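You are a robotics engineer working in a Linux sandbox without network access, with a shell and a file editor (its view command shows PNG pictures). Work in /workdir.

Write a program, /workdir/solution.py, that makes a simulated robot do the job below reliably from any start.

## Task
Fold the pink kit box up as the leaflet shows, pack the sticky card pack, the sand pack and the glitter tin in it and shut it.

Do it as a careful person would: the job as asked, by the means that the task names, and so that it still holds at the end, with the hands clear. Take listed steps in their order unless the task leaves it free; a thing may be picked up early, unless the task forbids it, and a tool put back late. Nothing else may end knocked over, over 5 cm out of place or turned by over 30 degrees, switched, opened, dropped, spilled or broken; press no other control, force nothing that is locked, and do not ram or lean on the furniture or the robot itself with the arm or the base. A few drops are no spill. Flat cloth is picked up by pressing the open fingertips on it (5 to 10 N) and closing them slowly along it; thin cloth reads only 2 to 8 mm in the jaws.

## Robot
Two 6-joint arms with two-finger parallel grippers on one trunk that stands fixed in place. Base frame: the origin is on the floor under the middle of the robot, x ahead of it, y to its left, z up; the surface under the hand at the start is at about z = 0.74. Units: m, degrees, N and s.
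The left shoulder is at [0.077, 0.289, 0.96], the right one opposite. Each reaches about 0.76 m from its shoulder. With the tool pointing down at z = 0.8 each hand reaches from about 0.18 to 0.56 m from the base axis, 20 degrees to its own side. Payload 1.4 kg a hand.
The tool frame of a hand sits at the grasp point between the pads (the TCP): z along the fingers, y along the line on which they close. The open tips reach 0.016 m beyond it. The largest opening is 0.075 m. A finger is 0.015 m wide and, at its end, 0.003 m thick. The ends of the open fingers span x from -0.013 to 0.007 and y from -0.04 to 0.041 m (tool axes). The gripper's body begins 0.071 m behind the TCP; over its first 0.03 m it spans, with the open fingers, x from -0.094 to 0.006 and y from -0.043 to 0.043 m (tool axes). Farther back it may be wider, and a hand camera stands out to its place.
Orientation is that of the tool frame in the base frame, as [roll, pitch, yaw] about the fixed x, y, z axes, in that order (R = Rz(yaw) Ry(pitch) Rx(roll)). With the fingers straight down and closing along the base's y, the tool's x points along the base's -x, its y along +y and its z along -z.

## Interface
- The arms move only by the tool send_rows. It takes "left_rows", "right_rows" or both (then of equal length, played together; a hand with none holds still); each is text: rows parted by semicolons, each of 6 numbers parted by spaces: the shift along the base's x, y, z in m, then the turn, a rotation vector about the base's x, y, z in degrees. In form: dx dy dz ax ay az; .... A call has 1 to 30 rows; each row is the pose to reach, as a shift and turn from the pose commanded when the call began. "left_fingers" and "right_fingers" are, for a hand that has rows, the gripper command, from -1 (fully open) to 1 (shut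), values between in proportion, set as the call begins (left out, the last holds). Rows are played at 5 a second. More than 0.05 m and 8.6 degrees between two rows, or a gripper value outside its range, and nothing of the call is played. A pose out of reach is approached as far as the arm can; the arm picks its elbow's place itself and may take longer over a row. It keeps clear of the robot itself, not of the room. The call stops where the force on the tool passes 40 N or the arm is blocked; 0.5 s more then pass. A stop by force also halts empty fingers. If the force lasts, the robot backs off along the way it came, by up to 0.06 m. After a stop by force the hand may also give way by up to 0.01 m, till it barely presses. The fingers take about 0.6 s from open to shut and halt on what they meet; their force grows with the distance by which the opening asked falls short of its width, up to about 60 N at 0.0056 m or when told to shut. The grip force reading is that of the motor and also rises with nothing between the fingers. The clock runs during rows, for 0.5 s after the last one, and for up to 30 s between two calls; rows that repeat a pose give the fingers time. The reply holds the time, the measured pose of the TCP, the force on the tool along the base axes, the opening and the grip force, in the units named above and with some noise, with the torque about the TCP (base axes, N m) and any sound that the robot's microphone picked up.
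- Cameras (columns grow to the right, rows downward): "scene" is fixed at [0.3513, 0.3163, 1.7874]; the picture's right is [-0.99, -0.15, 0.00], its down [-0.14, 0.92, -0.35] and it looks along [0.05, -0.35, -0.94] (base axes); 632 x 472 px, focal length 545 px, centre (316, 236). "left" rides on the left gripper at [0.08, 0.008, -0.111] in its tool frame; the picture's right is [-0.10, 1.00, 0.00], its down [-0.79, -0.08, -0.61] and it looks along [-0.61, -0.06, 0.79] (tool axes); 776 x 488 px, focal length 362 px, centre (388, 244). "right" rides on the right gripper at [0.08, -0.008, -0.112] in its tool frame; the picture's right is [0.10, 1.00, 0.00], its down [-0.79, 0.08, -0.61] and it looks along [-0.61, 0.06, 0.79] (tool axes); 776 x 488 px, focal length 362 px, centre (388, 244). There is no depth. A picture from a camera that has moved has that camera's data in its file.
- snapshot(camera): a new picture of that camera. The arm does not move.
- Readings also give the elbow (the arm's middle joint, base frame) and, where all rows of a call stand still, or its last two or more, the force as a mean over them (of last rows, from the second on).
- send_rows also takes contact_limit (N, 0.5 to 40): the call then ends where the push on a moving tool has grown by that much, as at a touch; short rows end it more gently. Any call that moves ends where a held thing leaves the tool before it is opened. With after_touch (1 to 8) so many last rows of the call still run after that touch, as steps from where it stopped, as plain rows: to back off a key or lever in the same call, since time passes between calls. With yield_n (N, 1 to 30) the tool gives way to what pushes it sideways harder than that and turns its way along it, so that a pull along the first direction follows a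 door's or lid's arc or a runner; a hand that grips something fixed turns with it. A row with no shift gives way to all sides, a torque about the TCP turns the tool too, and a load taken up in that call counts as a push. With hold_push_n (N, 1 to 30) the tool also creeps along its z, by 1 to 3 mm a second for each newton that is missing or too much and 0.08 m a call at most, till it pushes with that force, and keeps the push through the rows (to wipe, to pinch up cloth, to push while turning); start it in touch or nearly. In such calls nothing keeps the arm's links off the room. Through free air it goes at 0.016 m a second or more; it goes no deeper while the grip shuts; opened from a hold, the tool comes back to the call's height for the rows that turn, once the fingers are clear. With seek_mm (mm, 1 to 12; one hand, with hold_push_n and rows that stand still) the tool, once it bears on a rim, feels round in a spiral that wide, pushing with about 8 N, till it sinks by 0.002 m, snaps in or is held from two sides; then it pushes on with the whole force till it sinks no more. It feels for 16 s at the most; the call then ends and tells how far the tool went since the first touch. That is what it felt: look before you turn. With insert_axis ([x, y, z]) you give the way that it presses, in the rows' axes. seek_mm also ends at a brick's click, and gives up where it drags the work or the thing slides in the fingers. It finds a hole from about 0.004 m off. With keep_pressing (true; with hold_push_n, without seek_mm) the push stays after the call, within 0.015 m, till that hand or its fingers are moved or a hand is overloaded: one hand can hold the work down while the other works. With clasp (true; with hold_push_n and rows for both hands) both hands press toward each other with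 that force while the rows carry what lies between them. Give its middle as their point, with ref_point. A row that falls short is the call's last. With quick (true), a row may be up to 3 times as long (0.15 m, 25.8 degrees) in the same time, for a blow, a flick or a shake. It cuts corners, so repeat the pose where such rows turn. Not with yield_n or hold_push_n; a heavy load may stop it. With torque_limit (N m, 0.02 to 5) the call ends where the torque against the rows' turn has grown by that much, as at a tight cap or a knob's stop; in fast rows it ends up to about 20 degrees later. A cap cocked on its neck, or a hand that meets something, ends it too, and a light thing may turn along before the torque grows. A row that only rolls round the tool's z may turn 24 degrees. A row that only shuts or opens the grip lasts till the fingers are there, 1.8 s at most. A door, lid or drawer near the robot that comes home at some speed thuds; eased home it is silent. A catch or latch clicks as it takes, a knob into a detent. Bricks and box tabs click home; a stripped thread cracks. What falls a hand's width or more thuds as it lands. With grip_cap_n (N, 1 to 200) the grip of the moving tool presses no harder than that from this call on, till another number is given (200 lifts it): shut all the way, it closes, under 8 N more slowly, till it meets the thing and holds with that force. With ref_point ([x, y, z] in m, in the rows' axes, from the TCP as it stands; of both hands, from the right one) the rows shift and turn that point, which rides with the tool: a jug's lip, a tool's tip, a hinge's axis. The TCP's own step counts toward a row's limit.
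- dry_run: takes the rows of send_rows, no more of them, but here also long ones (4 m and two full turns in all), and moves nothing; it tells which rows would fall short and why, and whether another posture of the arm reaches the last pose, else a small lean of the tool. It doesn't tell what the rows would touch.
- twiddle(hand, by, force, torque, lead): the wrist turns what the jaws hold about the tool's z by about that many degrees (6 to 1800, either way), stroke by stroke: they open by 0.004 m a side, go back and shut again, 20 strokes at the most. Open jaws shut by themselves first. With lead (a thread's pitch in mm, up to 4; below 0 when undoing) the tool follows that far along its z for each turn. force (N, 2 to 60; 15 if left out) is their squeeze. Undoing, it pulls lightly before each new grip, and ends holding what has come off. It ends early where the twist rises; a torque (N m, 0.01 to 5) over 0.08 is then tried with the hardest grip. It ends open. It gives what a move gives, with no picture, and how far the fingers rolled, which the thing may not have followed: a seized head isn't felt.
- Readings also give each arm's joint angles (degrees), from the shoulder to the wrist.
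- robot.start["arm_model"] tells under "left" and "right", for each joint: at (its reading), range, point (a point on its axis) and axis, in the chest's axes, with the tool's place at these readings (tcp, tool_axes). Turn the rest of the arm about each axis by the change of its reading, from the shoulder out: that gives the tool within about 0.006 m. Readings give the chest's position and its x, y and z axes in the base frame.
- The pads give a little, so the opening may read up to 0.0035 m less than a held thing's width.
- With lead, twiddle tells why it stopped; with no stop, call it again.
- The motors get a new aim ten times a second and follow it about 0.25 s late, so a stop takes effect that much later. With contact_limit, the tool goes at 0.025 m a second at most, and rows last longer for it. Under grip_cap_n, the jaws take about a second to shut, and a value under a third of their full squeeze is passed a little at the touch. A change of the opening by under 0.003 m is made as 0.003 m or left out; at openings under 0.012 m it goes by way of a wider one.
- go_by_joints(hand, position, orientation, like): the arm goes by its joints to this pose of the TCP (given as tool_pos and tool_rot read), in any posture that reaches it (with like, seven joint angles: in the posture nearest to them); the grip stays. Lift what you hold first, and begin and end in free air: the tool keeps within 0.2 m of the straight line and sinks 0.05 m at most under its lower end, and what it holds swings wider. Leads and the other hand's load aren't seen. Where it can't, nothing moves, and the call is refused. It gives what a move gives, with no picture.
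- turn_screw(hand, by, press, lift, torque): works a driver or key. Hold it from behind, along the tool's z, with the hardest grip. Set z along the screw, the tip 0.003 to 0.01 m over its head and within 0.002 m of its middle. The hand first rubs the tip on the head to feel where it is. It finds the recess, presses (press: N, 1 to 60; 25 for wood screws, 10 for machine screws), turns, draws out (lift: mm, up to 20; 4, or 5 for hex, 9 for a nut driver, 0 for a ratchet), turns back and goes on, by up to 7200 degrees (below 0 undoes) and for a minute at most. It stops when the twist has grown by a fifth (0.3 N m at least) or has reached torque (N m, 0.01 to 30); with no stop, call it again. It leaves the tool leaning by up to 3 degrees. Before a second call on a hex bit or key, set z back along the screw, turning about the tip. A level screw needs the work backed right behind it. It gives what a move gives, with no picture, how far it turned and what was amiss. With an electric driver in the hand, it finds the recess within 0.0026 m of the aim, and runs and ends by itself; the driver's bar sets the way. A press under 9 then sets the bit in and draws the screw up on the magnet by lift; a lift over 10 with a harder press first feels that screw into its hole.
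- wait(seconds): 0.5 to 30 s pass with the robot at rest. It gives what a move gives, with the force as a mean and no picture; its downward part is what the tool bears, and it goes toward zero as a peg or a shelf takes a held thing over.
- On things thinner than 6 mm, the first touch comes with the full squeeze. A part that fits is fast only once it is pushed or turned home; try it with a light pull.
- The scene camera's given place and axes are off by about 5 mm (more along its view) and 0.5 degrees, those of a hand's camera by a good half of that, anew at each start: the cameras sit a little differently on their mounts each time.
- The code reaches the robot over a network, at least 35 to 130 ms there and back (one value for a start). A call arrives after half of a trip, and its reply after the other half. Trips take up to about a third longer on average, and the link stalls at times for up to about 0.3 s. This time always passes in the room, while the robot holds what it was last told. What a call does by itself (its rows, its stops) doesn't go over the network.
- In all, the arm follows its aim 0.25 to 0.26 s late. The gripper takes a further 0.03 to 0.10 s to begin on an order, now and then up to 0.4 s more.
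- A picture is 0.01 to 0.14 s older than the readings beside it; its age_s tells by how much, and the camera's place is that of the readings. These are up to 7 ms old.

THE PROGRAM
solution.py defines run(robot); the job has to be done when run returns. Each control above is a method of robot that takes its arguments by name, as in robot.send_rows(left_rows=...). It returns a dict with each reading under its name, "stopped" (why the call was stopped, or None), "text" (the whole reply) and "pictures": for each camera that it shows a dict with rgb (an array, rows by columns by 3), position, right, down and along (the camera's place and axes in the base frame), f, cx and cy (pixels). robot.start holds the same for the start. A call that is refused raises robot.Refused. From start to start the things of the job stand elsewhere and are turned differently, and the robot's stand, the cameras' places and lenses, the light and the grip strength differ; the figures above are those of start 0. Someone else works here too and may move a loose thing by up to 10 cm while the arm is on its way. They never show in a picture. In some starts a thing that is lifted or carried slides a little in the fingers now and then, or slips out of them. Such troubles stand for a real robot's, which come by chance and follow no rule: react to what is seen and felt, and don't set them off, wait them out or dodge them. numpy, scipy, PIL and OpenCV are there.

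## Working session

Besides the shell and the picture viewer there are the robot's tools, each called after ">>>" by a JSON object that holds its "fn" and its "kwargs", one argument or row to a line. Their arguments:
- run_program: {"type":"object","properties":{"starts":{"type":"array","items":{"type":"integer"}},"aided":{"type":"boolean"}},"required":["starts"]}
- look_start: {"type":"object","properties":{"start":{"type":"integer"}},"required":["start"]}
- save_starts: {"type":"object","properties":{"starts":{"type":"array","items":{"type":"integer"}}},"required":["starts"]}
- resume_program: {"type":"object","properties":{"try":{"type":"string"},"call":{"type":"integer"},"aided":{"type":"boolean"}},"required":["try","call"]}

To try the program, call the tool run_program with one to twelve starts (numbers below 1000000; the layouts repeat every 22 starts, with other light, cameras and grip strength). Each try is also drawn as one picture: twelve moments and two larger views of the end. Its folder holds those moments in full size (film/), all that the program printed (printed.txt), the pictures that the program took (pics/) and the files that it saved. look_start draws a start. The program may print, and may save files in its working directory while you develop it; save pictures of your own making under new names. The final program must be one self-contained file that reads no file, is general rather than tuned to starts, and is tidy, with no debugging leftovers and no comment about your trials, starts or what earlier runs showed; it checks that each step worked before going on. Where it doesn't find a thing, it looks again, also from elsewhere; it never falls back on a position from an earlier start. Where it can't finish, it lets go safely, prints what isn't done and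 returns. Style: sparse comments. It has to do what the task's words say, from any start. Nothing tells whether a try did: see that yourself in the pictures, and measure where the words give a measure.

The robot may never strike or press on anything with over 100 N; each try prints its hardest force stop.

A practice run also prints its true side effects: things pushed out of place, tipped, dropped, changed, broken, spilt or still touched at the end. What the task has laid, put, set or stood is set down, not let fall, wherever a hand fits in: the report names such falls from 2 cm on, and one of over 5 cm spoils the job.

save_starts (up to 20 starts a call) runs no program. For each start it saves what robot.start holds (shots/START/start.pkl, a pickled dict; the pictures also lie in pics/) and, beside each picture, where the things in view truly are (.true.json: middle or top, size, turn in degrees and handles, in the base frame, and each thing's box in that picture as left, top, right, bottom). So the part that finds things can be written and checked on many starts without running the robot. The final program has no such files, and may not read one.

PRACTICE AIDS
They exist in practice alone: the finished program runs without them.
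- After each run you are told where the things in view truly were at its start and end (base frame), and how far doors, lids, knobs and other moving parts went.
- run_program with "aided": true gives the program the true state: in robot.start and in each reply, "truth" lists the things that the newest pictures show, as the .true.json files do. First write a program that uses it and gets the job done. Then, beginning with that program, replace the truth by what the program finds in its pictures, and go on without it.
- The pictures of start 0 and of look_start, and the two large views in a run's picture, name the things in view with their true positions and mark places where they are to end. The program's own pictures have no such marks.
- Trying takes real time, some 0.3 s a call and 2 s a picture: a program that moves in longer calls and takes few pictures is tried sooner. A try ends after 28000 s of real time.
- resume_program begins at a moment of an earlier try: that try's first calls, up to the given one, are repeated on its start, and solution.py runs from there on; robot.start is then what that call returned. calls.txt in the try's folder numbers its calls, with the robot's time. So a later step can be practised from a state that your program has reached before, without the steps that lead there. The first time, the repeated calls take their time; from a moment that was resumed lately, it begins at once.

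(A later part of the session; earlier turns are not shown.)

```bash
cd /workdir && cat src/e_sight.py src/f_bench.py
```

```text
FIXED = np.full(6 + len(CREASES), .001)


def share(box, views):
    shown, matched = agreement(box, views)
    return matched.sum() / max(shown.sum(), 25)


def merit(box, views):
    shown, matched = agreement(box, views)
    return np.sum(matched - .6 * shown)


def doubtful(box, views, creases, least):
    """Whether the views bear out less than this part of what hangs on the creases."""
    panels = MOVES[:, [CREASES.index(crease) for crease in creases]].any(1)
    shown, matched = [each[panels].sum() for each in agreement(box, views)]
    return shown >= 8 and matched < least * shown


class Sight:
    """Takes the pictures, and learns from views of the flat blank how the arms and the cameras truly stand."""

    def __init__(self, link, arms):
        self.link, self.arms, self.balance = link, arms, {}
        scene = link.robot.start['pictures']['scene']
        self.scene = np.array(scene['position']), np.transpose([scene[axis] for axis in ('right', 'down', 'along')])
        # Both arms' errors, the scene camera's shift and turn, and the blank's pose.
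        self.state = np.r_[ERROR_MEAN, ERROR_MEAN, np.zeros(9)]
        self.spread = np.diag(np.r_[ERROR_SD, ERROR_SD, 4, 4, 7, .4, .4, .4, 1, 1, 1] ** 2)

    def error(self, arm, state):
        return state[26 * self.arms.index(arm):][:26]

    def camera(self, arm, q, state):
        if arm is None:
            return self.scene[0] + state[52:55] / 1000, turn(state[55:58]) @ self.scene[1]
        return camera_pose(arm.hand, q, self.error(arm, state))

    def blank(self, state):
        return Box.lying(*state[58:60] / 1000, state[60])

    def view(self, arm=None):
        name, q = (arm.hand, arm.flexed()) if arm else ('scene', None)
        view = View(self.link.robot.snapshot(camera=name)['pictures'][name], *self.camera(arm, q, self.state),
                    np.vstack([each.body() for each in self.arms]), np.tile(RADII, 2), self.balance.get(name))
        self.balance[name], view.arm, view.q = view.balance, arm, q
        return view

    def slopes(self, residual, state):
        miss = residual(state)
        return miss, np.transpose([(miss - residual(state + step)) * 100 for step in np.eye(len(state)) / 100])

    def update(self, residual, noise):
        state = self.state
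        for _ in range(3):
            miss, J = self.slopes(residual, state)
            miss = miss + J @ (state - self.state)
            weight = np.linalg.inv(J @ self.spread @ J.T + noise)
            gain = self.spread @ J.T @ weight
            state = self.state + gain @ miss
        if miss @ weight @ miss > 60:
            return False
        self.state, self.spread = state, self.spread - gain @ J @ self.spread
        for arm in self.arms:
            arm.error = self.error(arm, state)
            arm.aim = Aim(*true_pose(arm.hand, arm.wanted, arm.error), point=ZERO)
        return True

    def place_blank(self, box):
        self.state[58:] = *box.centre[:2] * 1000, box.yaw()
        self.spread[58:], self.spread[:, 58:] = 0, 0
        self.spread[58:, 58:] = np.diag([900, 900, 50])

    def learn(self, view):
        """Learns from where a view shows the blank; tells whether it did show it about there."""
        blank = self.blank(self.state)

        def residual(state):
            now, (position, axes) = self.blank(state), self.camera(view.arm, view.q, state)
            return np.r_[(now.at(blank.local(view.position)) - position) * 1000,
                         turn_of(now.R @ blank.R.T @ view.axes @ axes.T)]
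        view.position, view.axes = view.given = self.camera(view.arm, view.q, self.state)
        J = self.slopes(residual, self.state)[1]
        sd = np.sqrt(np.diag(J @ self.spread @ J.T)).clip(max=[12] * 3 + [3] * 3) + np.repeat([4, .8], 3)
        if view.arm and sd[3:].max() > 2.2:
            seen = search_box(view, blank, .06, blank.yaw() + np.arange(-12, 13, 3))
            view.given = blank.at(seen.local(view.position)), blank.R @ seen.R.T @ view.axes
        information = fit_box(blank, [view], FIXED, [sd], 10)[2][-6:, -6:]
        noise = np.linalg.inv(information + np.diag((3 * sd) ** -2)) + np.diag(np.repeat([.4, .1], 3) ** 2)
        return share(blank, [view]) > .6 and self.update(residual, noise)

    def learn_mount(self, arm, views):
        """Learns from the open fingers' tips how the camera sits on the hand."""
        def tips(state):
            at, axes = camera_mount(arm.hand, self.error(arm, state))
            points = (np.array([[.0048, -.0399, .0149], [.0048, .0399, .0149]]) - at) @ axes
            return points[:, :2] / points[:, 2:] * views[0].f + views[0].middle
        seen = finger_tips(views, tips(self.state))
        self.update(lambda state: (seen - tips(state)).ravel(), np.eye(4) * .7)

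    @staticmethod
    def find(guess, views, otherwise, fast, moved):
        """The box as the views show it, or None. Creases that aren't fast may stand in one of the other ways."""
        def fit(box, changed, moved):
            sd = [.01 if crease in fast else 10 if crease in changed else 1.5 for crease in CREASES]
            shakes = [np.repeat([.7, .12] if view.arm else [1.5, .06], 3) for view in views]
            return fit_box(box, views, np.r_[moved, moved, .3, .4, .4, moved / 2, sd], shakes)[0]

        def better(*boxes):
            return max(boxes, key=lambda each: merit(each, views))
        changed = set().union(*otherwise)
        box = fit(guess, changed, moved)
        if share(box, views) < .6 and not all(view.arm for view in views):
            for view in views:
                view.position, view.axes = view.given
            found = [fit(search_box(view, guess, .16, guess.yaw() + np.arange(-60, 61, 5)), changed, 6) for view in views]
            box = fit(better(box, *found), changed, 2)
        for angles in otherwise:
            if doubtful(box, views, angles, .8):
                box = better(box, fit(box.bent(angles), angles, 2))
        for crease in CREASES:
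            if crease not in fast and doubtful(box, views, [crease], .45):
                other = fit(search_crease(box, views, crease, range(-15, 131, 3)), [crease], 2)
                box = other if merit(other, views) > merit(box, views) + 5 else box
        return box.level() if share(box, views) > .55 else None


# The part of the table that the box may sweep, and the places for the work on it.
ZONE = np.array([[.15, -.36], [.61, .29]])
MIDDLE = (.415, -.015, 180)
WING_PLACE = {-1: (.48, -.01, 148), 1: (.49, .06, 172)}


def zoned(box, corners):
    """The box shifted by the least into the zone."""
    points = (box.centre + corners @ box.R.T)[:, :2]
    shift = (ZONE[0] - points.min(0)).clip(min=0) + (ZONE[1] - points.max(0)).clip(max=0)
    return Box(box.centre + np.r_[shift, 0], box.R, box.angles)


class Bench:
    """The arms at the table: their ways through free air, their looks and their touches."""

    def __init__(self, robot):
        self.link = Link(robot)
        self.arms = self.left, self.right = self.link.arms
        self.sight = Sight(self.link, self.arms)
        self.box, self.otherwise, self.fast, self.items = None, [], set(), {}
        self.random = np.random.default_rng(0)

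    def other(self, arm):
        return self.left if arm is self.right else self.right

    def resting(self, arm):
        axes = frame([.13, -.4 * SIDE[arm.hand], -.9], np.array([-.3, SIDE[arm.hand], 0]))
        return Aim([.33, .3 * SIDE[arm.hand], .95], axes, point=ZERO)

    def aside(self, arm):
        return Aim([.25, .52 * SIDE[arm.hand], .97], DOWN, point=ZERO)

    def way(self, arm, aim, gap):
        """Joint angles that lead to the aim clear of everything."""
        beside, ends = self.other(arm).body(), [arm.wanted, arm.solve(aim)]

        def clearances(q):
            points = arm.body(q, gap)
            box = np.min(self.box.distance(points) - RADII) if self.box else 1
            return points, np.array([room(points, self.link.far) + .01, np.min(points[:, 2] - RADII) - TABLE - .015,
                                     apart(points, beside) - .015, box])
        tight = [clearances(q) for q in ends]

        @cache
        def clear(a, b):
            number = int(abs(nodes[b] - nodes[a]).max() / 2) + 2
            for t in self.random.permutation(number + 1) / number:
                points, gaps = clearances(nodes[a] + (nodes[b] - nodes[a]) * t)
                need = np.min([least - .002 + .12 * norm(points - at)[:FINGERS].min() for at, least in tight], 0)
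                if np.any(gaps < need.clip(max=.014)):
                    return False
            return True
        vias = [self.resting(arm), self.aside(arm)]
        for end in (arm.aim, aim):
            vias += [end.lifted(40), end.lifted(90), end.back(45), end.back(45).lifted(60)]
            vias += [Aim(np.r_[end.p[:2] * part + arm_base(arm.hand)[:2] * (1 - part), z],
                         leaning(arm.hand, end.p, 25, 0, 0)) for part, z in product((.75, 1), (.9, 1))]
        nodes = ends + [q for q in map(arm.joints_for, vias) if within_limits(q)]
        others = range(2, len(nodes))
        routes = [(0, *middle, 1) for number in range(4) for middle in permutations(others, number)]
        lengths = cdist(nodes, nodes) + 15
        for route in sorted(routes, key=lambda route: lengths[route[:-1], route[1:]].sum()):
            if all(map(clear, route, route[1:])):
                return [nodes[k] for k in route[1:]]
        raise Failed('the %s hand has no free way' % arm.hand)

    def go(self, arm, aim, grip=None):
        arm.follow(self.way(arm, aim, max(arm.gap(), grip or 0)), aim, grip, grip_cap_n=200)

    def rest(self, *arms):
        for arm in arms:
            if norm(arm.aim.tcp() - self.resting(arm).p) > .03:
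                self.go(arm, self.resting(arm))
            if arm.adrift:
                self.link.anchor(arm)
                arm.forget()

    def expect(self, angles, *otherwise):
        """Notes how creases should stand now, and how else they may."""
        self.otherwise += [*otherwise, {crease: self.box.angles[crease] for crease in angles}]
        self.box = self.box.bent(angles)

    def look(self, *arms, moved=4):
        """Finds the box again in these hands' pictures; None stands for the scene camera."""
        views = [self.sight.view(arm) for arm in arms]
        box = self.sight.find(self.box, views, self.otherwise, self.fast, moved)
        if box is None and None not in arms:
            box = self.sight.find(self.box, views + [self.sight.view()], self.otherwise, self.fast, 10)
        if box is None:
            raise Failed('the box isn\'t seen')
        self.box = box

    def inspect(self):
        self.rest(*self.arms)
        self.look(None, *self.arms, moved=8)
        self.otherwise.clear()

    def reach(self, arm, pose, grip=None):
        """Goes to a pose near the box and looks from there; follows the box if it has been moved."""
        for _ in range(3):
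            self.go(arm, pose(), grip)
            self.look(arm)
            if norm(pose().p - arm.aim.p) < .02:
                return
        raise Failed('the box doesn\'t stay in its place')

    def land(self, arm, aim):
        """Lowers the fingers till they bear on what lies about at the aim; gives the aim at that height."""
        arm.move(aim.lifted(6))
        arm.settle()
        arm.move(aim.lifted(-3.5), step=.003)
        for _ in range(5):
            height = arm.where()[2]
            if height - arm.aim.p[2] > .0016:
                return aim.lifted((height - aim.p[2]) * 1000 + .3)
            arm.move(arm.aim.lifted(-2))
        raise Failed('there is nothing under the fingers')

    def pinch(self, arm, least=1, most=5):
        arm.grip(0)
        if not least < arm.gap() < most:
            raise Failed('the %s hand missed its grip' % arm.hand)

    def release(self, arm, gap=26, back=55):
        arm.move(arm.aim.moved())
        arm.grip(gap, grip_cap_n=200)
        arm.move(arm.aim.back(back))

    def let_go(self):
        """Takes both hands off whatever they touch."""
        for arm in self.arms:
            with suppress(Failed):
                arm.forget()
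                if self.box and np.min(self.box.distance(arm.body()) - RADII) < .02 or arm.aim.p[2] < TABLE + .06:
                    arm.move(arm.aim)
                    arm.grip(min(75, arm.gap() + 22), grip_cap_n=200)
                    arm.move(max([arm.aim.back(50), arm.aim.back(30).lifted(35), arm.aim.lifted(50)],
                                 key=lambda aim: arm.ease([aim]) > -3))
        for arm in self.arms:
            with suppress(Failed):
                self.rest(arm)

    def find_blank(self):
        middle = Box.lying(.42, -.03, 0)
        for arm in (None, *self.arms):
            if arm:
                self.go(arm, self.resting(arm))
            view = self.sight.view(arm)
            box = search_box(view, middle, .24, range(0, 360, 5))
            box = fit_box(box, [view], np.r_[8, 8, FIXED[2:5], 4, FIXED[6:]], [np.repeat([5, 1.5 if arm else .3], 3)])[0]
            if share(box, [view]) > .5:
                self.box = box.level()
                self.sight.place_blank(self.box)
                self.sight.learn(view)
                return view
        raise Failed('the blank isn\'t seen')

    def viewpoints(self, arm, number):
        """Poses that show the blank, with joint angles as unlike as can be."""
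        options, beside = [], self.other(arm).body()
        for x, y, distance, tilt, azimuth, roll in self.random.uniform(
                [-50, -80, .2, 0, -100, -100], [50, 170, .36, 55, 100, 100], (500, 6)):
            target = self.box.at((x, y, 0))
            aim = watching(arm.hand, target, distance, leaning(arm.hand, target, tilt, azimuth, roll))
            q, points = arm.posed(aim, 75)
            if (arm.ease([aim], 75, beside) > 8 and np.min(points[:, 2] - RADII) > TABLE + .055
                    and points[len(HAND) - 1, 2] > TABLE + .62 * distance):
                options.append((q, aim))
        chosen = [max(options, key=lambda option: option[1].p[2] - .2 * option[1].R[2, 2])]
        while len(chosen) < number:
            chosen.append(max(options, key=lambda option: min(norm((option[0] - q) * [2, 2, 2, 1, 1, .6]) for q, _ in chosen)))
        return [aim for _, aim in chosen]

    def survey(self):
        for arm in self.arms:
            self.go(arm, self.aside(arm), 75)
        for arm in self.arms:
            self.sight.view(arm)
        self.find_blank()
        for arm in self.arms:
            views, learned = [], 0
            for aim in self.viewpoints(arm, 11):
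                with suppress(Failed):
                    self.go(arm, aim)
                    arm.settle()
                    views.append(self.sight.view(arm))
                    if self.sight.learn(views[-1]):
                        learned += 1
                    else:
                        self.go(arm, self.aside(arm))
                        self.find_blank()
                if learned == 7:
                    break
            if learned < 4:
                raise Failed('the %s hand\'s camera doesn\'t show the blank' % arm.hand)
            self.sight.learn_mount(arm, views)
            self.box = self.sight.blank(self.sight.state)
            self.go(arm, self.aside(arm))
```

```bash
cd /workdir && cat src/g_fold.py
```

```text
# How the front wall may stand after a try: locked, sprung back from that, or only raised.
FRONT_WALLS = [dict(zip(('front wall', 'wall top', 'inner wall'), angles))
               for angles in ((89, 80, 99), (52, 52, 60), (52, 50, 44), (52, 40, 10), (58, 4, 4))]
LOCKED = {**FRONT_WALLS[0], **{name + panel: 89 for name in NAME.values() for panel in ('side', 'front ear')}}
LEANS = [(0, 0), *product((18, 36), (0, -45, 45, -90, 90))]


def best(options):
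    return max(options, key=lambda option: option[0], default=(-np.inf, None))


def ranked(options):
    return sorted(options, key=lambda option: -option[0])


def offset(place, goal):
    """How far a place is from another; up to 1 it is there."""
    return max(np.hypot(place[0] - goal[0], place[1] - goal[1]) / .018, abs(wrap(place[2] - goal[2])) / 5)


@cache
def strain(grip, place, act, angle=84):
    """What an act of a grip costs with the box at a place; more the nearer the arm is to its limits."""
    box = Box.lying(*place, {name + 'side': max(angle, 48) for name in NAME.values()})
    poses = {'take': lambda: grip.approach(box) + [grip.pose(box)] + grip.scoop(box) * (angle <= 30),
             'carry': lambda: [grip.pose(box).lifted(10)],
             'release': lambda: [grip.pose(box).back(55)],
             'fold': lambda: [grip.pose(box, 153), grip.pose(box, 120)]}[act]()
    ease = grip.arm.ease(poses, 30 if act in ('take', 'release') else 5, least=0) - (2 if act == 'fold' else 0)
    return np.inf if ease <= 0 else max(0, 10 - ease) ** 2 / 10 + 3 * max(0, 4 - ease) ** 2


class Carrier(Bench):
    """Takes the box by a wall and turns it to where the hands can work on it."""

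    def angle(self, crease):
        return self.box.angles[crease]

    def corners(self):
        return self.box.local(np.vstack(self.box.outlines())) / 1000

    def open_sides(self):
        return tuple(s for s in NAME if self.angle(NAME[s] + 'side') < 68)

    def grips(self):
        if self.angle('inner wall') > 60:
            return [Grip(arm, 0, camera, lean) for arm, camera, lean in product(self.arms, (1, -1), (8, 24))]
        return [Grip(arm, s, camera, lean) for arm, s, camera, lean in product(self.arms, NAME, (1, -1), (10, 27))
                if self.angle(NAME[s] + 'side') > 6]

    def neighbours(self, goal):
        """Places for the box, each with those that it can go on to; from outside the zone it first goes straight in."""
        corners, start = self.corners(), self.box.lie()
        grid = product(np.arange(.34, .54, .03), np.arange(-.13, .13, .04), range(-180, 180, 15))
        places = {tuple(np.round(zoned(Box.lying(*place), corners).lie(), 2)) for place in grid}
        way = np.array(zoned(self.box, corners).lie()) - start
        entry = [tuple(start + way * t) for t in np.linspace(0, 1, int(norm(way[:2]) / .04 + 1.8))]
        places = np.array([*places, goal, entry[-1]])
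        steps = np.hypot(cdist(places[:, :2], places[:, :2]) / .04, wrap(places[:, None, 2] - places[:, 2]) / 15)
        near = {tuple(place): [(tuple(places[k]), row[k]) for k in np.nonzero(row < 1.5)[0]] for place, row in zip(places, steps)}
        return {**near, **{place: [(then, 1)] for place, then in zip(entry, entry[1:])}}

    def strokes(self, goal, held, last):
        """The states by which the box gets to the goal with its sides folded: place, grip and open sides."""
        near, grips, order = self.neighbours(goal), self.grips() + [last] * bool(last), count()
        low = {s: 12 if self.angle(NAME[s] + 'side') <= 30 else 45 for s in NAME}
        queue, seen = [(0, 0, 0, [(self.box.lie(), held, self.open_sides())])], set()
        while queue:
            _, _, cost, path = heappop(queue)
            place, grip, flat = state = path[-1]
            if state in seen:
                continue
            seen.add(state)
            if not flat and grip == last and (place == goal or len(path) < 3 and offset(place, goal) < .4):
                return path
            if grip is None:
                moves = [((place, each, flat), 30 + strain(each, place, 'take', low[each.s] if each.s in flat else 84))
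                         for each in grips]
            else:
                moves = [((other, grip, flat), step * (1 + strain(grip, other, 'carry') / 3)) for other, step in near[place] if step]
                moves.append(((place, None, flat), strain(grip, place, 'release')))
                if grip.s in flat:
                    moves.append(((place, grip, tuple(s for s in flat if s != grip.s)), strain(grip, place, 'fold')))
            for state, step in moves:
                if step < np.inf and state not in seen:
                    ahead = abs(wrap(state[0][2] - goal[2])) / 15 + 30 * sum(s != (state[1] or [0, 0])[1] for s in state[2])
                    heappush(queue, (cost + step + ahead, next(order), cost + step, path + [state]))
        raise Failed('no hand can bring the box to its place')

    def carry(self, grip, places):
        arm, route = grip.arm, [Box.lying(*place, self.box.angles) for place in places]
        if len(route) > 1:
            lift = 6 if self.angle('back wall') > 20 else 14
            self.box = route[len(route) // 2]
            arm.move(arm.aim.lifted(lift), *[grip.pose(box).lifted(lift) for box in route], step=.025, holding=True)
            self.box = route[-1]
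            arm.settle()
            arm.move(grip.pose(self.box))

    def scoop(self, grip):
        """Bends up a side that lies too low for a deep grip."""
        arm = grip.arm
        self.reach(arm, lambda: grip.scoop(self.box)[0], 26)
        _, before, under = grip.scoop(self.box)
        arm.move(before)
        arm.settle()
        arm.move(under, step=.015)
        arm.move(grip.pose(self.box, 36), grip=0, step=.005)
        self.pinch(arm)
        self.expect({NAME[grip.s] + 'side': 48})
        arm.move(*[grip.pose(self.box, angle).lifted(9) for angle in (50, 75, 100, 75)], grip.pose(self.box, 48).lifted(3), step=.01)
        self.release(arm, 30, 40)

    def take(self, grip, press=0):
        arm = grip.arm
        if grip.s and self.angle(NAME[grip.s] + 'side') <= 30:
            self.scoop(grip)
        self.reach(arm, lambda: grip.approach(self.box)[0], 30)
        _, before, around = grip.approach(self.box)
        arm.move(before)
        arm.move(around, step=.015)
        arm.settle()
        self.pinch(arm, *((1, 5) if grip.s else (5, 12)))
        arm.move(grip.pose(self.box).pressing(press), step=.01)

    def overfold(self, grip):
        grip.arm.move(*[grip.pose(self.box, angle).pressing(3) for angle in np.linspace(88, 151, 8)])
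        self.link.wait(3)
        grip.arm.move(*[grip.pose(self.box, angle) for angle in np.linspace(151, 88, 5)])
        self.expect({NAME[grip.s] + 'side': 84, **{NAME[grip.s] + end + 'ear': -9 for end in END.values()}})

    def stroke(self, goal, grip=None, last=None):
        """Does what one grip can do towards the goal; tells whether it still holds the box, as the last grip does."""
        if grip is None:
            grip = self.strokes(goal, None, last)[1][1]
            self.take(grip)
        path = self.strokes(goal, grip, last)
        held = list(takewhile(lambda state: state[1], path))
        for k, (_, states) in enumerate(groupby(held, lambda state: state[2])):
            if k:
                self.overfold(grip)
            self.carry(grip, [state[0] for state in states])
        if len(held) < len(path):
            self.release(grip.arm)
        return len(held) == len(path)

    def bring(self, goal, last=None, slack=1):
        for _ in range(6):
            if not last and offset(self.box.lie(), goal) <= slack or self.stroke(goal, last=last):
                return
            self.inspect()
        raise Failed('the box doesn\'t get to its place')

    def hold_at(self, goal, lean, along=0):
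        """The left hand takes the front wall and holds the box down at this place."""
        self.bring(goal, Grip(self.left, 0, 1, lean, along))
        self.left.move(self.left.aim.pressing(6))


class Folder(Carrier):
    """The folds, in the leaflet's order. Card springs back, so each is bent well past its angle."""

    def lever_plan(self, box):
        """The easiest way for one hand to lift a side's edge while the other holds the opposite side down."""
        options, found = [], (0, None)
        for arm, s, camera, lean in product(self.arms, NAME, (1, -1), (0, 12, -12, 25)):
            poses = lever_poses(box, s, camera, lean)
            cost = abs(lean) / 6 + 100 * max(0, .3 - poses[0].p[0]) + self.random.uniform(0, .5)
            options.append((min(arm.ease(poses, 75, least=0), 14) - cost, Grip(arm, s, camera, lean), poses))
        for ease, grip, poses in ranked(options)[:5]:
            if ease <= found[0]:
                break
            holder, shapes = self.other(grip.arm), [grip.arm.shapes(pose, 75) for pose in poses[:4]]
            for y, (tilt, azimuth), roll in product((0, -30, 30), LEANS, (0, -60, 60)):
                at = box.at((-93 * grip.s, y, 1.2))
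                aim = Aim(at, leaning(holder.hand, at, tilt, azimuth, roll), -18 * UP)
                value = min(holder.ease([aim, aim.lifted(50)], 0, least=0), ease) - abs(y) / 10
                if value > found[0]:
                    holding = holder.shapes(aim, 0)
                    value = min(value, *(500 * between(holding, each) - 8 for each in shapes))
                    found = best([found, (value, (grip, box.local(at), box.R.T @ aim.R))])
        return found

    @staticmethod
    def dragging(arm, points, rolls=(0,)):
        """The easiest axes for a fingertip that goes along these points, and their ease."""
        path = [points[0] + UP * .06, *points, points[-1] + UP * .06]
        leans = [(tilt + abs(roll) / 9, leaning(arm.hand, points[len(points) // 2], tilt, azimuth, roll))
                 for (tilt, azimuth), roll in product([*LEANS, (50, 0), (18, 180), (36, 180)], rolls)]
        return best((min(arm.ease([Aim(at, axes) for at in path], 0, least=0), 12) - tilt / 12, axes) for tilt, axes in leans)

    def drag(self):
        """Turns the flat blank under a fingertip of each hand till it is easier to lift."""
        corners, (x, y, yaw) = self.corners(), self.box.lie()
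        spots = sorted([(0, -30, 1.2), (0, 170, 1.2)], key=lambda spot: -self.box.at(spot)[1])
        options = []
        for spin, goal_y in product((-65, -45, 45, 65), (-.07, 0, .07)):
            boxes = [self.box] + [zoned(Box.lying(x + (.42 - x) * t, y + (goal_y - y) * t, yaw + spin * t), corners)
                                  for t in np.linspace(.1, 1, 10)]
            eases, leans = zip(*[self.dragging(arm, [box.at(spot) for box in boxes[::2]]) for arm, spot in zip(self.arms, spots)])
            if min(eases) > 0:
                gap = min(between(*[arm.shapes(Aim(box.at(spot), axes), 0) for arm, spot, axes in zip(self.arms, spots, leans)])
                          for box in boxes[::2])
                ease = min(self.lever_plan(boxes[7])[0], *eases, 500 * gap - 12)
                options.append((ease - abs(spin) / 30 - 10 * abs(goal_y - y), (boxes, leans)))
        if not options:
            raise Failed('the hands can\'t turn the blank')
        boxes, leans = best(options)[1]
        paths = []
        for arm, spot, axes in zip(self.arms, spots, leans):
            self.reach(arm, lambda: Aim(self.box.at(spot), axes).lifted(60), 0)
            start = self.land(arm, Aim(self.box.at(spot), axes))
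            arm.move(start.pressing(9))
            shifts = np.array([box.at(spot) - boxes[0].at(spot) for box in boxes])
            pulls = 5.4 * unit(np.gradient(shifts, axis=0)) - 9 * UP
            paths.append([start.moved(shift, pull) for shift, pull in zip(shifts, pulls)] + [start.moved(shifts[-1])])
        self.link.together(*self.arms, zip(*paths), .012)
        self.box = boxes[7]
        self.link.together(*self.arms, [[arm.aim.lifted(60) for arm in self.arms]])

    def lever(self, grip, hold_at, hold_axes):
        """Lifts a side's edge with a fingertip, bends the opposite crease by it, and grips the raised side."""
        arm, holder, s = grip.arm, self.other(grip.arm), grip.s

        def edge(point, tilt=8, force=ZERO):
            return on_edge(self.box, s, grip.camera, grip.lean, point, tilt, force)
        self.reach(holder, lambda: self.box.aim(hold_at, hold_axes).lifted(50), 0)
        held = self.land(holder, self.box.aim(hold_at, hold_axes)).pressing(18)
        holder.move(held)
        self.reach(arm, lambda: edge((128 * s, 0, 60)), 75)
        landed = self.land(arm, edge((128 * s, 0, -1.2)))
        arm.move(landed.lifted(-.3).moved(self.box.R[:, 0] * s * -.015), step=.003)
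        touch = np.array([self.box.local(arm.where())[0], 0, self.box.local(landed.p)[2]])
        arm.take_aim(edge(touch, force=-3 * s * X))

        def lifting(angle, push=8):
            along, across = np.array([s * cos(angle), 0, sin(angle)]), np.array([-s * sin(angle), 0, cos(angle)])
            aim = edge(touch + (along - s * X) * 197.5, np.interp(angle, [12, 26], [8, 4]), across * min(1, angle / 20) - along * push)
            return aim, held.moved(force=held.force - .4 * aim.force * [1, 1, 0])
        self.link.together(arm, holder, [lifting(0)])
        self.link.together(arm, holder, map(lifting, np.r_[.6, 1.2, 2, 3.2, 4.6, np.linspace(7, 26, 9)]))
        self.link.wait(2)
        slid = norm(arm.where() - arm.aim.p) > .01
        self.link.together(arm, holder, [lifting(12), lifting(10, 0), (edge(touch + (20 * s, 0, 35)), held)], step=.015)
        if slid:
            raise Failed('the fingertip slid off the blank\'s edge')
        arm.move(*[edge(swung(s, *at), 40) for at in ((8, 222), (1, 215), (1, 182), (10, 178), (20, 178), (31, 178))], step=.02)
        flat, opposite = self.box, NAME[-s] + 'side'
        arm.move(grip.pose(flat.tipped(opposite, 34), 12), step=.012, grip=0)
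        self.link.wait(1.5)
        self.pinch(arm)
        self.box = flat.tipped(opposite, 34)
        holder.move(held.moved(), held.back(60))
        self.rest(holder)
        self.box = flat
        self.expect({opposite: 14, NAME[s] + 'side': 45})
        arm.move(*[grip.pose(flat.tipped(opposite, 34 * (1 - t)), 12 + 76 * t) for t in np.linspace(.2, 1, 5)], step=.02)

    def fold_sides(self):
        if self.grips():
            return self.stroke(MIDDLE)
        ease, plan = self.lever_plan(self.box)
        if ease < 2:
            return self.drag()
        self.lever(*plan)
        self.stroke(MIDDLE, plan[0])

    def open_ears(self):
        return [(s, end) for end, s in product((1, -1), NAME) if self.angle(NAME[s] + END[end] + 'ear') < 72]

    def fold_ears(self):
        s, end = self.open_ears()[0]
        arm = self.right if end > 0 else self.left
        self.bring(MIDDLE)
        self.take(Grip(self.other(arm), s, -end, 30, -40 if end > 0 else 30), 8)

        def pushing(angle, off=5):
            return on_ear(self.box.bent({NAME[s] + 'side': 88}), s, end, angle, off)
        self.reach(arm, lambda: pushing(-11, 14).lifted(45), 0)
        arm.move(pushing(-11, 14), *map(pushing, np.linspace(-11, 159 + 2 * end, 18)))
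        self.expect({NAME[s] + END[end] + 'ear': 90})
        self.link.wait(2.5)
        arm.move(*map(pushing, (135, 115, 95, 75)), pushing(75).lifted(50))
        self.release(self.other(arm))

    def front_locked(self):
        return self.angle('front wall') > 80 and self.angle('wall top') + self.angle('inner wall') > 150

    def lift_under(self, holder, arm, axes, outside, inside, lift):
        """The holder lifts the box, the other hand's shut fingers go under its end, and the box is set down on them."""
        held = holder.aim
        self.reach(arm, lambda: self.box.aim((0, outside, 70), axes), 0)
        holder.move(held.lifted(lift), step=.02, holding=True)
        arm.move(self.box.aim((0, outside, 8), axes))
        arm.settle()
        arm.move(self.box.aim((0, inside, 8), axes))
        holder.move(held.moved(), held, step=.01)

    def raise_front(self):
        """Stands the front wall up, with the left hand behind it; gives how far the inner wall is rolled over."""
        arm, holder = self.left, self.right
        raised, rolled = self.angle('front wall'), self.angle('wall top') + self.angle('inner wall')
        if rolled > 60:
            self.reach(arm, lambda: backing_front(self.box, 35).back(45), 62)
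            arm.move(backing_front(self.box, 35), backing_front(self.box, 0).moved(force=self.box.R[:, 1] * 5), step=.012)
            self.expect({'front wall': 86})
            return 105
        if raised < 25:
            self.lift_under(holder, arm, from_front(57), -195, -150, 40)
        else:
            self.reach(arm, lambda: behind_front(self.box, raised - 15).back(40), 0)
        arm.move(*[behind_front(self.box, angle) for angle in range(15, 91, 15) if angle > raised - 25], step=.02)
        self.expect({'front wall': 86, 'wall top': 6, 'inner wall': 6})
        self.look(arm, holder, moved=3)
        return 0

    def fold_front(self):
        self.bring(MIDDLE)
        self.take(Grip(self.right, 1, 1, 30, 30), 8)
        self.roll_in(self.raise_front())

    def roll_in(self, start):
        """The fingers slide down as they close, so that the tabs drop into their slots."""
        arm = self.left
        self.expect(*FRONT_WALLS)
        for angle in range(start, 166, 15):
            aim, gap = rolling(self.box, angle)
            arm.move(aim, grip=gap, step=.006)
        for gap, push in ((14, 6), (11, 9), (8, 12), (16, 12)):
            arm.move(*[rolling(self.box, 180)[0].pressing(push)] * 3, grip=gap, step=.006)
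        self.release(arm, 30, 50)
        self.release(self.right)
        self.note_lock()

    def note_lock(self):
        if self.tabs_home():
            self.fast = set(LOCKED)
            self.box = self.box.bent(LOCKED)
            self.otherwise.clear()

    def press_tabs(self):
        arm = self.left

        def on_top():
            return self.box.aim((0, -65.5, 47), frame(-UP, X))
        self.bring(MIDDLE, slack=3)
        self.reach(arm, lambda: on_top().lifted(35), 0)
        landed = self.land(arm, on_top())
        for push in (12, 19, 25, 30, 34):
            if not self.tabs_home():
                arm.move(*[landed.pressing(push)] * 3)
        arm.move(landed, landed.lifted(40))
        self.note_lock()

    def tabs_home(self):
        return self.link.sounds.count('click') >= 2

    def raise_back(self):
        arm = self.right
        self.hold_at(MIDDLE, 8)
        self.lift_under(self.left, arm, from_behind(55, 25), 300, 255, 35)
        arm.move(*[behind_lid(self.box, *angles, 143, 1.6) for angles in (
            (12, 8), (30, 13), (45, 14), (60, 15), (75, 16), (90, 18), (70, 10))],
                 behind_lid(self.box, 45, 2, 143, 0), behind_lid(self.box, 28, 0, 143, 0), step=.025)
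        self.expect({'back wall': 36, 'lid': 2})
        arm.move(arm.aim.back(50))
        self.release(self.left, 30, 50)

    def bend(self, pose, start, peak, rest):
        """The right hand takes a panel of the lid, bends it over and lets it come back."""
        arm = self.right
        self.reach(arm, lambda: pose(start).back(50), 32)
        arm.move(pose(start).back(35))
        arm.move(pose(start), step=.02)
        arm.settle()
        self.pinch(arm)
        arm.move(*map(pose, np.linspace(start, peak, 12)[1:]))
        self.link.wait(2.5)
        arm.move(*map(pose, np.linspace(peak, rest, 5)))
        self.release(arm, 24, 45)

    def open_wings(self):
        return [s for s in NAME if self.angle(NAME[s] + 'lid wing') < 81]

    def fold_wings(self):
        s = self.open_wings()[0]
        wing = NAME[s] + 'lid wing'
        self.hold_at(WING_PLACE[s], 16)
        self.bend(lambda angle: on_wing(self.box, s, angle), max(20, self.angle(wing)), 156, 88)
        self.expect({wing: 87})
        self.release(self.left, 30, 50)

    def fold_flap(self):
        self.hold_at(MIDDLE, 8, -25)
        self.bend(lambda angle: on_flap(self.box, np.interp(angle, [0, 90], [self.angle('back wall'), 20]), angle),
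                  self.angle('lid flap'), 122, 70)
        self.expect({'lid flap': 69, 'back wall': 28})
        self.release(self.left, 30, 50)

    def shut(self):
        arm, backer = self.left, self.right
        self.bring(MIDDLE)
        self.reach(arm, lambda: on_rim(self.box, 40), 10)
        arm.move(self.land(arm, on_rim(self.box)).moved(force=self.box.R @ [0, 5, -20]))
        held = arm.aim

        def under_lid():
            return behind_lid(self.box, max(self.angle('back wall') - 14, 8), 0, 112, 0)
        self.reach(backer, lambda: under_lid().back(50), 0)
        box = self.box
        backer.move(under_lid(), *[behind_lid(box, *angles, 112) for angles in ((35, 6), (50, 10), (62, 12))], step=.025)
        backer.move(*[spanning(box, *angles, 4) for angles in ((60, 8), (75, 12), (90, 16), (90, 32), (90, 45))], step=.012, grip=66)
        backer.move(backing(box, force=[0, -2, -4]), step=.008)
        self.expect({'back wall': 90, 'lid': 45})
        arm.move(held.moved(), on_rim(box, 10), on_rim(box, 14, -105), step=.015)
        above = tucking(box, 90, 135, 22, -9)
        arm.move(above.moved(box.R @ [0, -.07, .02]), grip=42)
        self.look(arm, moved=5)
        box, backed = self.box, backer.aim
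        above = tucking(box, 90, 135, 22, -9)
        arm.move(above.lifted(20))
        arm.move(above, tucking(box, 89, 157, 20), step=.01)
        arm.settle()
        for angle, beyond, push in ((157, 8, 2), (157, 2, 4), (157, -4, 5), (162, -5, 5), (167, -5, 5), (168, 14, 0)):
            aim = tucking(box, 88, angle, beyond, push=push)
            self.link.together(arm, backer, [(aim if push else aim.pressing(3), backed.moved(force=box.R[:, 1] * -max(push, 1)))], .006)
        self.box = Box(box.at((0, -7, 0)), box.R, box.angles)
        self.expect({'back wall': 89, 'lid': 90, 'lid flap': 91, 'wall top': 89, 'inner wall': 90})
        arm.move(on_lid(self.box, 14, 22).pressing(3), step=.005)
        self.press_home(22)
        backer.move(backing(box, 84), backing(box, 84).back(50))
        arm.move(on_lid(self.box, 50, 22), step=.015)

    def press_home(self, finger):
        """The left hand presses the lid till it lies level with the walls."""
        arm, level = self.left, on_lid(self.box, 0, finger)
        for push in range(4, 32, 3):
            arm.move(*[level.pressing(push)] * 2, step=.005)
            if arm.where()[2] < level.p[2] + .0005:
                break
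        self.link.wait(2)

    def press_lid(self):
        self.reach(self.left, lambda: on_lid(self.box, 55), 0)
        self.left.move(on_lid(self.box, 20))
        self.press_home(0)
        self.expect({'back wall': 89, 'lid': 91})
        self.left.move(on_lid(self.box, 50), step=.015)

    def lid_gap(self):
        """By how many degrees the lid stands open."""
        return 180 - self.angle('back wall') - self.angle('lid')

    def tucked(self):
        return self.angle('back wall') > 80 and self.lid_gap() < 11
```

```bash
cd /workdir && cat src/h_pack.py && cat r.sh o.sh && cat sm.py && cat build.py && ls
```

```text
# Where the items wait while the box is folded, and their places in it: x and y in mm, and their turn.
WAITING = [(.3, .39), (.41, .38), (.33, .5), (.44, .49), (.34, -.45), (.45, -.46), (.33, -.56)]
SLOTS = {SAND: (40, 6, 90), CARDS: (-25, -16, 0), TIN: (-26, 38, 0)}


def holding(place, spin, lean, tilt=0):
    """The fingers round an item that lies at x, y, its yaw and its floor."""
    x, y, yaw, floor = place
    return Aim([x, y, floor + .0045 + .003 * abs(sin(lean)) + .028 * abs(sin(tilt))],
               rot_z(yaw + spin) @ rot_x(tilt) @ rot_y(lean) @ frame(-UP, X))


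def item_balls(name, place):
    """Balls of the item's height that fill it."""
    length, width, height = ITEMS[name][0]
    reach = np.subtract([length, width], height) / (2.8 if name == TIN else 2)
    points = np.array(list(product(np.linspace(-1, 1, 6) * reach[0], np.linspace(-1, 1, 4) * reach[1], [height / 2])))
    return points @ rot_z(place[2]).T / 1000 + [*place[:2], place[3]]


class Job(Folder):
    """Moves the items, and takes the steps in their order."""

    def spot(self, name, view, centre, reach):
        """Looks for an item on the table and in the box."""
        for floor in (TABLE, TABLE + CARD / 1000):
            found = search_item(view, name, np.array(centre), reach, floor)
            if found:
                inside = np.all(abs(self.box.local(np.r_[found[:2], floor])[:2]) < (76, 69))
                self.items[name] = (*found, TABLE + inside * CARD / 1000)
                self.link.far = max(FAR, *[place[0] + .06 for place in self.items.values()])
                return True
        return False

    def peer(self, at, arms):
        """A hand's picture of a place on the table."""
        target, options = np.r_[at[:2], TABLE], []
        for arm, distance, tilt, azimuth, roll in product(arms, (.24, .3), (0, 15, 30), (0, -60, 60, 180), (0, -50, 50, -100, 100)):
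            aim = watching(arm.hand, target, distance, leaning(arm.hand, target, tilt, azimuth, roll))
            ease = arm.ease([aim], 75, self.other(arm).body(), 0)
            if ease > 0:
                room_left = np.min(self.box.distance(arm.posed(aim, 75)[1]) - RADII)
                options.append((min(ease, 12, 400 * room_left) - tilt / 8 - 30 * distance - abs(roll) / 40, arm, aim))
        if not options:
            raise Failed('no hand can look there')
        _, arm, aim = best(options)
        self.go(arm, aim, 75)
        arm.settle()
        return self.sight.view(arm)

    def nearest(self, at):
        return self.left if at[1] > -.05 else self.right

    def locate(self, name):
        """Finds an item, from close by if it was seen before, else from all sides; ends with a close look."""
        for _ in range(2):
            if name in self.items:
                at = self.items.pop(name)
                if self.spot(name, self.peer(at, [self.nearest(at)]), at[:2], .12) and norm(np.subtract(self.items[name], at)[:2]) < .06:
                    return
            if name not in self.items:
                self.search(name)
        if name not in self.items:
            raise Failed('the %s isn\'t seen' % name)

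    def search(self, name):
        for arm in self.arms:
            self.go(arm, self.aside(arm))
        if self.spot(name, self.sight.view(), (.44, 0), (.26, .56)):
            return
        for at in product((.35, .52), (.3, 0, -.3, .48, -.5)):
            with suppress(Failed):
                view = self.peer(at, [self.nearest(at)])
                self.go(view.arm, self.aside(view.arm))
                if self.spot(name, view, at, .16):
                    return

    def clearance(self, name, points, radii):
        """How far these balls keep from the box and the other items."""
        gaps = [np.min(cdist(points, item_balls(other, place)) - radii[:, None]) - .009
                for other, place in self.items.items() if other != name]
        return min(gaps + [np.min(self.box.distance(points) - radii) if self.angle('left side') > 30 else 1])

    def item_route(self, name, arm, grasp, goal):
        """Places that carry the item to its goal as low as it can go, with their merit."""
        start, found = np.array(self.items[name]), (-np.inf, None)
        vias = [(start + goal)[:2] / 2] + [self.box.at((x, y, 0))[:2] for x, y in product((145, -145), (30, 120))]
        for via, pace in product(vias, (1, .4, 2.5)):
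            legs = np.cumsum([0, norm(via - start[:2]), norm(goal[:2] - via)])
            merit, route = -15 * legs[2], []
            for t in np.linspace(0, 1, int(legs[2] / .025 + abs(goal[2] - start[2]) / 20) + 3):
                place = np.array([*(np.interp(t * legs[2], legs, each) for each in zip(start, via, goal)),
                                  start[2] + (goal[2] - start[2]) * t ** pace, TABLE])
                for lift in (.03, .062, .1, .14, .18, None):
                    if lift is None or merit - 100 * lift < found[0]:
                        break
                    aim = holding(place + [0, 0, 0, lift], *grasp)
                    if arm.ease([aim], ITEMS[name][0][1], least=0) > 0 and self.clearance(
                            name, np.vstack([arm.posed(aim, ITEMS[name][0][1])[1], item_balls(name, place + [0, 0, 0, lift])]),
                            np.r_[RADII, [.009] * 24]) > .009:
                        route.append(place + [0, 0, 0, lift])
                        break
                if not route or norm(route[-1][:3] - place[:3]) > 0:
                    break
            else:
                route = np.array(route)
                route[:, 3] = np.max([np.r_[route[1:, 3], 0], route[:, 3], np.r_[0, route[:-1, 3]]], 0)
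                found = best([found, (merit - 100 * (route[:, 3].max() - TABLE), route)])
        return found

    def transfer_plan(self, name, goals):
        """The best hand, grasp and route that take the item to one of the goals."""
        place, width = self.items[name], ITEMS[name][0][1]
        options = []
        for arm, spin, lean, tilt in product(
                self.arms, range(0, 360, 30 if name == TIN else 180), (0, 12, 24, 36, 48, -12), (0, 10, -10)):
            pick = holding(place, spin, lean, tilt)
            ease = min(arm.ease([pick, pick.lifted(35)], width + 18, least=0), 12)
            if ease <= 0:
                continue
            ease = min(ease, 8 + 1000 * self.clearance(name, arm.posed(pick, width + 14)[1], RADII))
            for merit, (x, y, yaw, floor) in goals:
                for change in np.arange(-270, 271, 30) if yaw is None else (yaw - place[2]) % 180 + np.array([-360, -180, 0, 180]):
                    goal = np.array([x, y, place[2] + change, floor])
                    put = holding(goal, spin, lean)
                    value = merit - abs(lean) / 8 - abs(tilt) / 2 - abs(change) / 50
                    if abs(change) <= 270 and (end := arm.ease([put, put.lifted(60)], width, least=0)) > 0:
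                        end = min(end, 8 + 1000 * self.clearance(name, arm.posed(put, width + 7)[1], RADII))
                        options.append((value + min(ease, end), arm, (spin, lean), tilt, goal))
        for _, arm, grasp, tilt, goal in ranked(options)[:12]:
            route = self.item_route(name, arm, grasp, goal)[1]
            if route is not None:
                return arm, grasp, tilt, goal, route
        return None

    def transfer(self, name, arm, grasp, tilt, goal, route):
        width, place = ITEMS[name][0][1], self.items[name]
        self.rest(self.other(arm))
        self.go(arm, holding(route[0], *grasp, tilt).lifted(15), min(75, width + 24))
        arm.settle()
        if self.spot(name, self.sight.view(arm), place[:2], .12):
            seen = np.array(self.items[name])
            seen[2] = place[2] + (name != TIN) * wrap(2 * (seen[2] - place[2])) / 2
            if norm((seen - place)[:2]) > .02 or abs(seen[2] - place[2]) > 12:
                raise Failed('the %s has been moved' % name)
            place = seen
        elif place[3] == TABLE:
            raise Failed('the %s has gone from its place' % name)
        pick = holding(place, *grasp, tilt)
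        arm.move(pick.lifted(26), grip=min(75, width + 18))
        arm.settle()
        arm.move(pick, step=.012)
        arm.grip(0, grip_cap_n=14)
        self.pinch(arm, width - 6, width + 5)
        try:
            arm.move(pick.lifted(15), *[holding(each, *grasp) for each in route], step=.03, holding=True)
        finally:
            self.items[name] = (*arm.where()[:2], goal[2], goal[3])
        put = holding(goal, *grasp)
        arm.settle()
        arm.move(put.lifted(8), step=.015, holding=True)
        arm.settle()
        arm.move(put.lifted(-1), step=.004)
        arm.grip(width + 7, grip_cap_n=200)
        arm.move(put.lifted(60))
        self.items[name] = tuple(goal)

    def in_the_way(self):
        return [name for name in ITEMS if name not in self.items
                or ZONE[0, 1] - .06 < self.items[name][1] < ZONE[1, 1] + .06]

    def park(self, name):
        here, others = self.items[name][:2], [place[:2] for other, place in self.items.items() if other != name]
        plan = self.transfer_plan(name, [
            (-15 * norm(np.subtract(at, here)), (*at, None, TABLE)) for at in WAITING
            if at[1] * here[1] > -.02 and all(norm(np.subtract(at, each)) > .105 for each in others)])
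        if plan is None:
            return self.draw(name)
        self.transfer(name, *plan)

    def draw(self, name):
        """Slides an item that no hand can grip towards the middle of a hand's reach, under a fingertip."""
        x, y, yaw, floor = self.items[name]
        arm, top = self.nearest((x, y)), np.array([x, y, floor + ITEMS[name][0][2] / 1000])
        way = unit([.42 - x, .36 * SIDE[arm.hand] - y, 0])
        ease, axes = self.dragging(arm, [top, top + way * .09], (0, -50, 50, -100, 100))
        if ease < -4 or floor > TABLE:
            raise Failed('no hand can take the %s' % name)
        self.go(arm, Aim(top, axes).lifted(50), 0)
        start = self.land(arm, Aim(top, axes))
        arm.move(start.pressing(6), start.moved(way * .09, 3 * way - 6 * UP), start.moved(way * .09), step=.012)
        arm.move(arm.aim.lifted(50))
        self.items[name] = (*(top + way * .07)[:2], yaw, floor)

    def clear_table(self):
        name = self.in_the_way()[0]
        self.locate(name)
        if name in self.in_the_way():
            self.park(name)

    def unpacked(self):
        def packed(name):
            corners = self.box.local(footprint(name, *self.items[name][:3]))[:, :2]
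            return np.all(corners > (-69, -52)) and np.all(corners < (69, 66))
        return [name for name in SLOTS if name not in self.items or not packed(name)]

    def pack(self):
        name = self.unpacked()[0]
        self.bring(MIDDLE)
        self.locate(name)
        x, y, yaw = SLOTS[name]
        plan = self.transfer_plan(name, [(0, (*self.box.at((x, y, 0))[:2], None if name == TIN else self.box.yaw() + yaw,
                                              TABLE + CARD / 1000))])
        if plan is None:
            return self.park(name)
        self.transfer(name, *plan)
        self.inspect()
        self.locate(name)

    def steps(self):
        """Each step: what it does, what is left of it, and how many tries it has."""
        return [
            ('put the items out of the way', self.clear_table, self.in_the_way, 9),
            ('fold the sides', self.fold_sides, self.open_sides, 9),
            ('fold the ears', self.fold_ears, self.open_ears, 9),
            ('roll the front wall in', self.fold_front, lambda: not self.front_locked(), 4),
            ('press its tabs home', self.press_tabs, lambda: not self.tabs_home(), 2),
            ('raise the back wall', self.raise_back, lambda: self.angle('back wall') < 20, 3),
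            ('fold the wings', self.fold_wings, self.open_wings, 6),
            ('fold the flap', self.fold_flap, lambda: self.angle('lid flap') < 55, 3),
            ('pack the items', self.pack, self.unpacked, 9),
            ('shut the lid', self.shut, lambda: not self.tucked(), 3),
            ('press the lid home', self.press_lid, lambda: self.lid_gap() > 2.5, 2)]

    def attempt(self, step):
        try:
            step()
        except Failed:
            self.let_go()
        with suppress(Failed):
            self.inspect()

    def work(self):
        """Gives the steps that aren't done."""
        steps = self.steps()
        for k, (_, step, left, tries) in enumerate(steps):
            for _ in range(tries):
                if left():
                    self.attempt(step)
            if left():
                return [name for name, *_ in steps[k:]]
        return []


def run(robot):
    job = Job(robot)
    left = [name for name, *_ in job.steps()]
    try:
        job.survey()
        left = job.work()
    except (Failed, robot.Refused) as trouble:
        print('Stopped:', trouble)
        with suppress(robot.Refused):
            job.let_go()
    print('Not done: ' + ', '.join(left) if left else 'The box is folded, packed and shut.')
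#!/bin/bash
# r.sh run call [stop] [verbose] : write the dev stub
cd /workdir; python3 build.py
if [ "$1" = "-" ]; then R=None; else R="('$1',$2)"; fi
cat > solution.py <<X
import sys
sys.path.insert(0,'/workdir')
import dev
dev.S.verbose=${4:-False}
def run(robot): dev.main(robot,resume=$R,stop='${3:-none}')
X
#!/bin/bash
# o.sh run-prefix [from-pattern] [width]
R=$(ls -d /workdir/runs/${1}* | tail -1); echo $R; sed -n "/${2:-.}/,\$p" $R/out.txt | cut -c1-${3:-220}; grep -A30 Traceback $R/printed.txt | tail -6
import sys,glob,re
for R in sorted(sum((glob.glob('/workdir/runs/%s*'%p) for p in sys.argv[1:]),[])):
    try: lines=open(R+'/out.txt').read().split('\n')
    except OSError: continue
    print('##',R.split('/')[-1]);cur=None;out=[]
    def flush():
        if cur: out.append('%s %s%s'%(cur['h'],' '.join('%s=%s'%(k,v[-1] if max(v)-v[-1]<12 else '%d>%d'%(max(v),v[-1])) for k,v in cur['a'].items() if max(map(abs,v))>12),''.join(cur['x'])))
    for l in lines:
        if m:=re.match(r'=== #(\d+) (\w+)',l): flush();cur=dict(h='#%s %s'%(m[1],m[2].replace('fold_','').replace('clear_table','clr')),a={},x=[]);continue
        if cur is None: cur=dict(h='',a={},x=[])
        n=l.split(' ')[0]
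        for k,v in re.findall(r' ([a-z]+)=(-?\d+)\b',l):
            if n[:1]=='#' and k not in('t','real','calls'): cur['a'].setdefault(k,[]).append(int(v))
        if 'HEARD' in l: cur['x'].append(' ('+re.sub(r"[^a-z ]",'',l.split('HEARD')[1])[:28].strip()+')')
        if 'STOP' in l: cur['x'].append('\n    %s %s STOP%s'%(n,l.split(' ')[1],l.split('STOP')[1][:70]))
        if 'SHORT' in l: cur['x'].append('\n    %s SHORT %s'%(n,l.split('(row')[-1][:90]))
        if 'APART' in l and int(re.search(r'APART (-?\d+)',l)[1])<-3: cur['x'].append(' %s APART%s'%(n,re.search(r'APART (-?\d+)',l)[1]))
        if l.startswith('!!!'): cur['x'].append('\n    '+re.sub(r'stopped in row.*measured one','stop',l)[:150]+'\n   ')
        if 'LOOK FAILED' in l or 'NONE' in l or ' learn ' in l and 'False' in l: cur['x'].append(' [%s]'%' '.join(l.split(' ')[:5])[:32])
        if m:=re.search(r'look (\w+) ([\d.]+) .*err\[(-?\d+) (-?\d+)\] (-?\d+)((?: [a-z]+[+-]\d+)*)',l):
            big=[w for w in m[6].split() if abs(int(re.search(r'[+-]\d+',w)[0]))>9]
            if max(abs(int(m[3])),abs(int(m[4])))>6 or abs(int(m[5]))>3 or big: cur['x'].append(' [%s %s err %s %s %s %s]'%(n,m[1],m[3],m[4],m[5],' '.join(big)))
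        if l.startswith(('LEFT','END','halted','Trace')) or 'Error' in l: flush();cur=None;out.append(l[:170])
    flush();print(' | '.join(o for o in out if o.strip()))
import glob,sys
def text(): return ''.join(open(f).read() for f in sorted(glob.glob('/workdir/src/[a-z]_*.py')))
if __name__=='__main__':
    open('/workdir/kit.py','w').write(text())
    if 'final' in sys.argv: open('/workdir/solution.py','w').write(text())
__pycache__
blank.py
build.py
core.py
dev.py
dev_old.py
dev_v2.py
feas.py
film.py
kin.py
kit.py
mock.py
model.py
o.sh
old
pics
poses.py
r.sh
runs
shots
sm.py
solution.py
src
start0
steps.py
tmp
tools_m.py
vis.py
```

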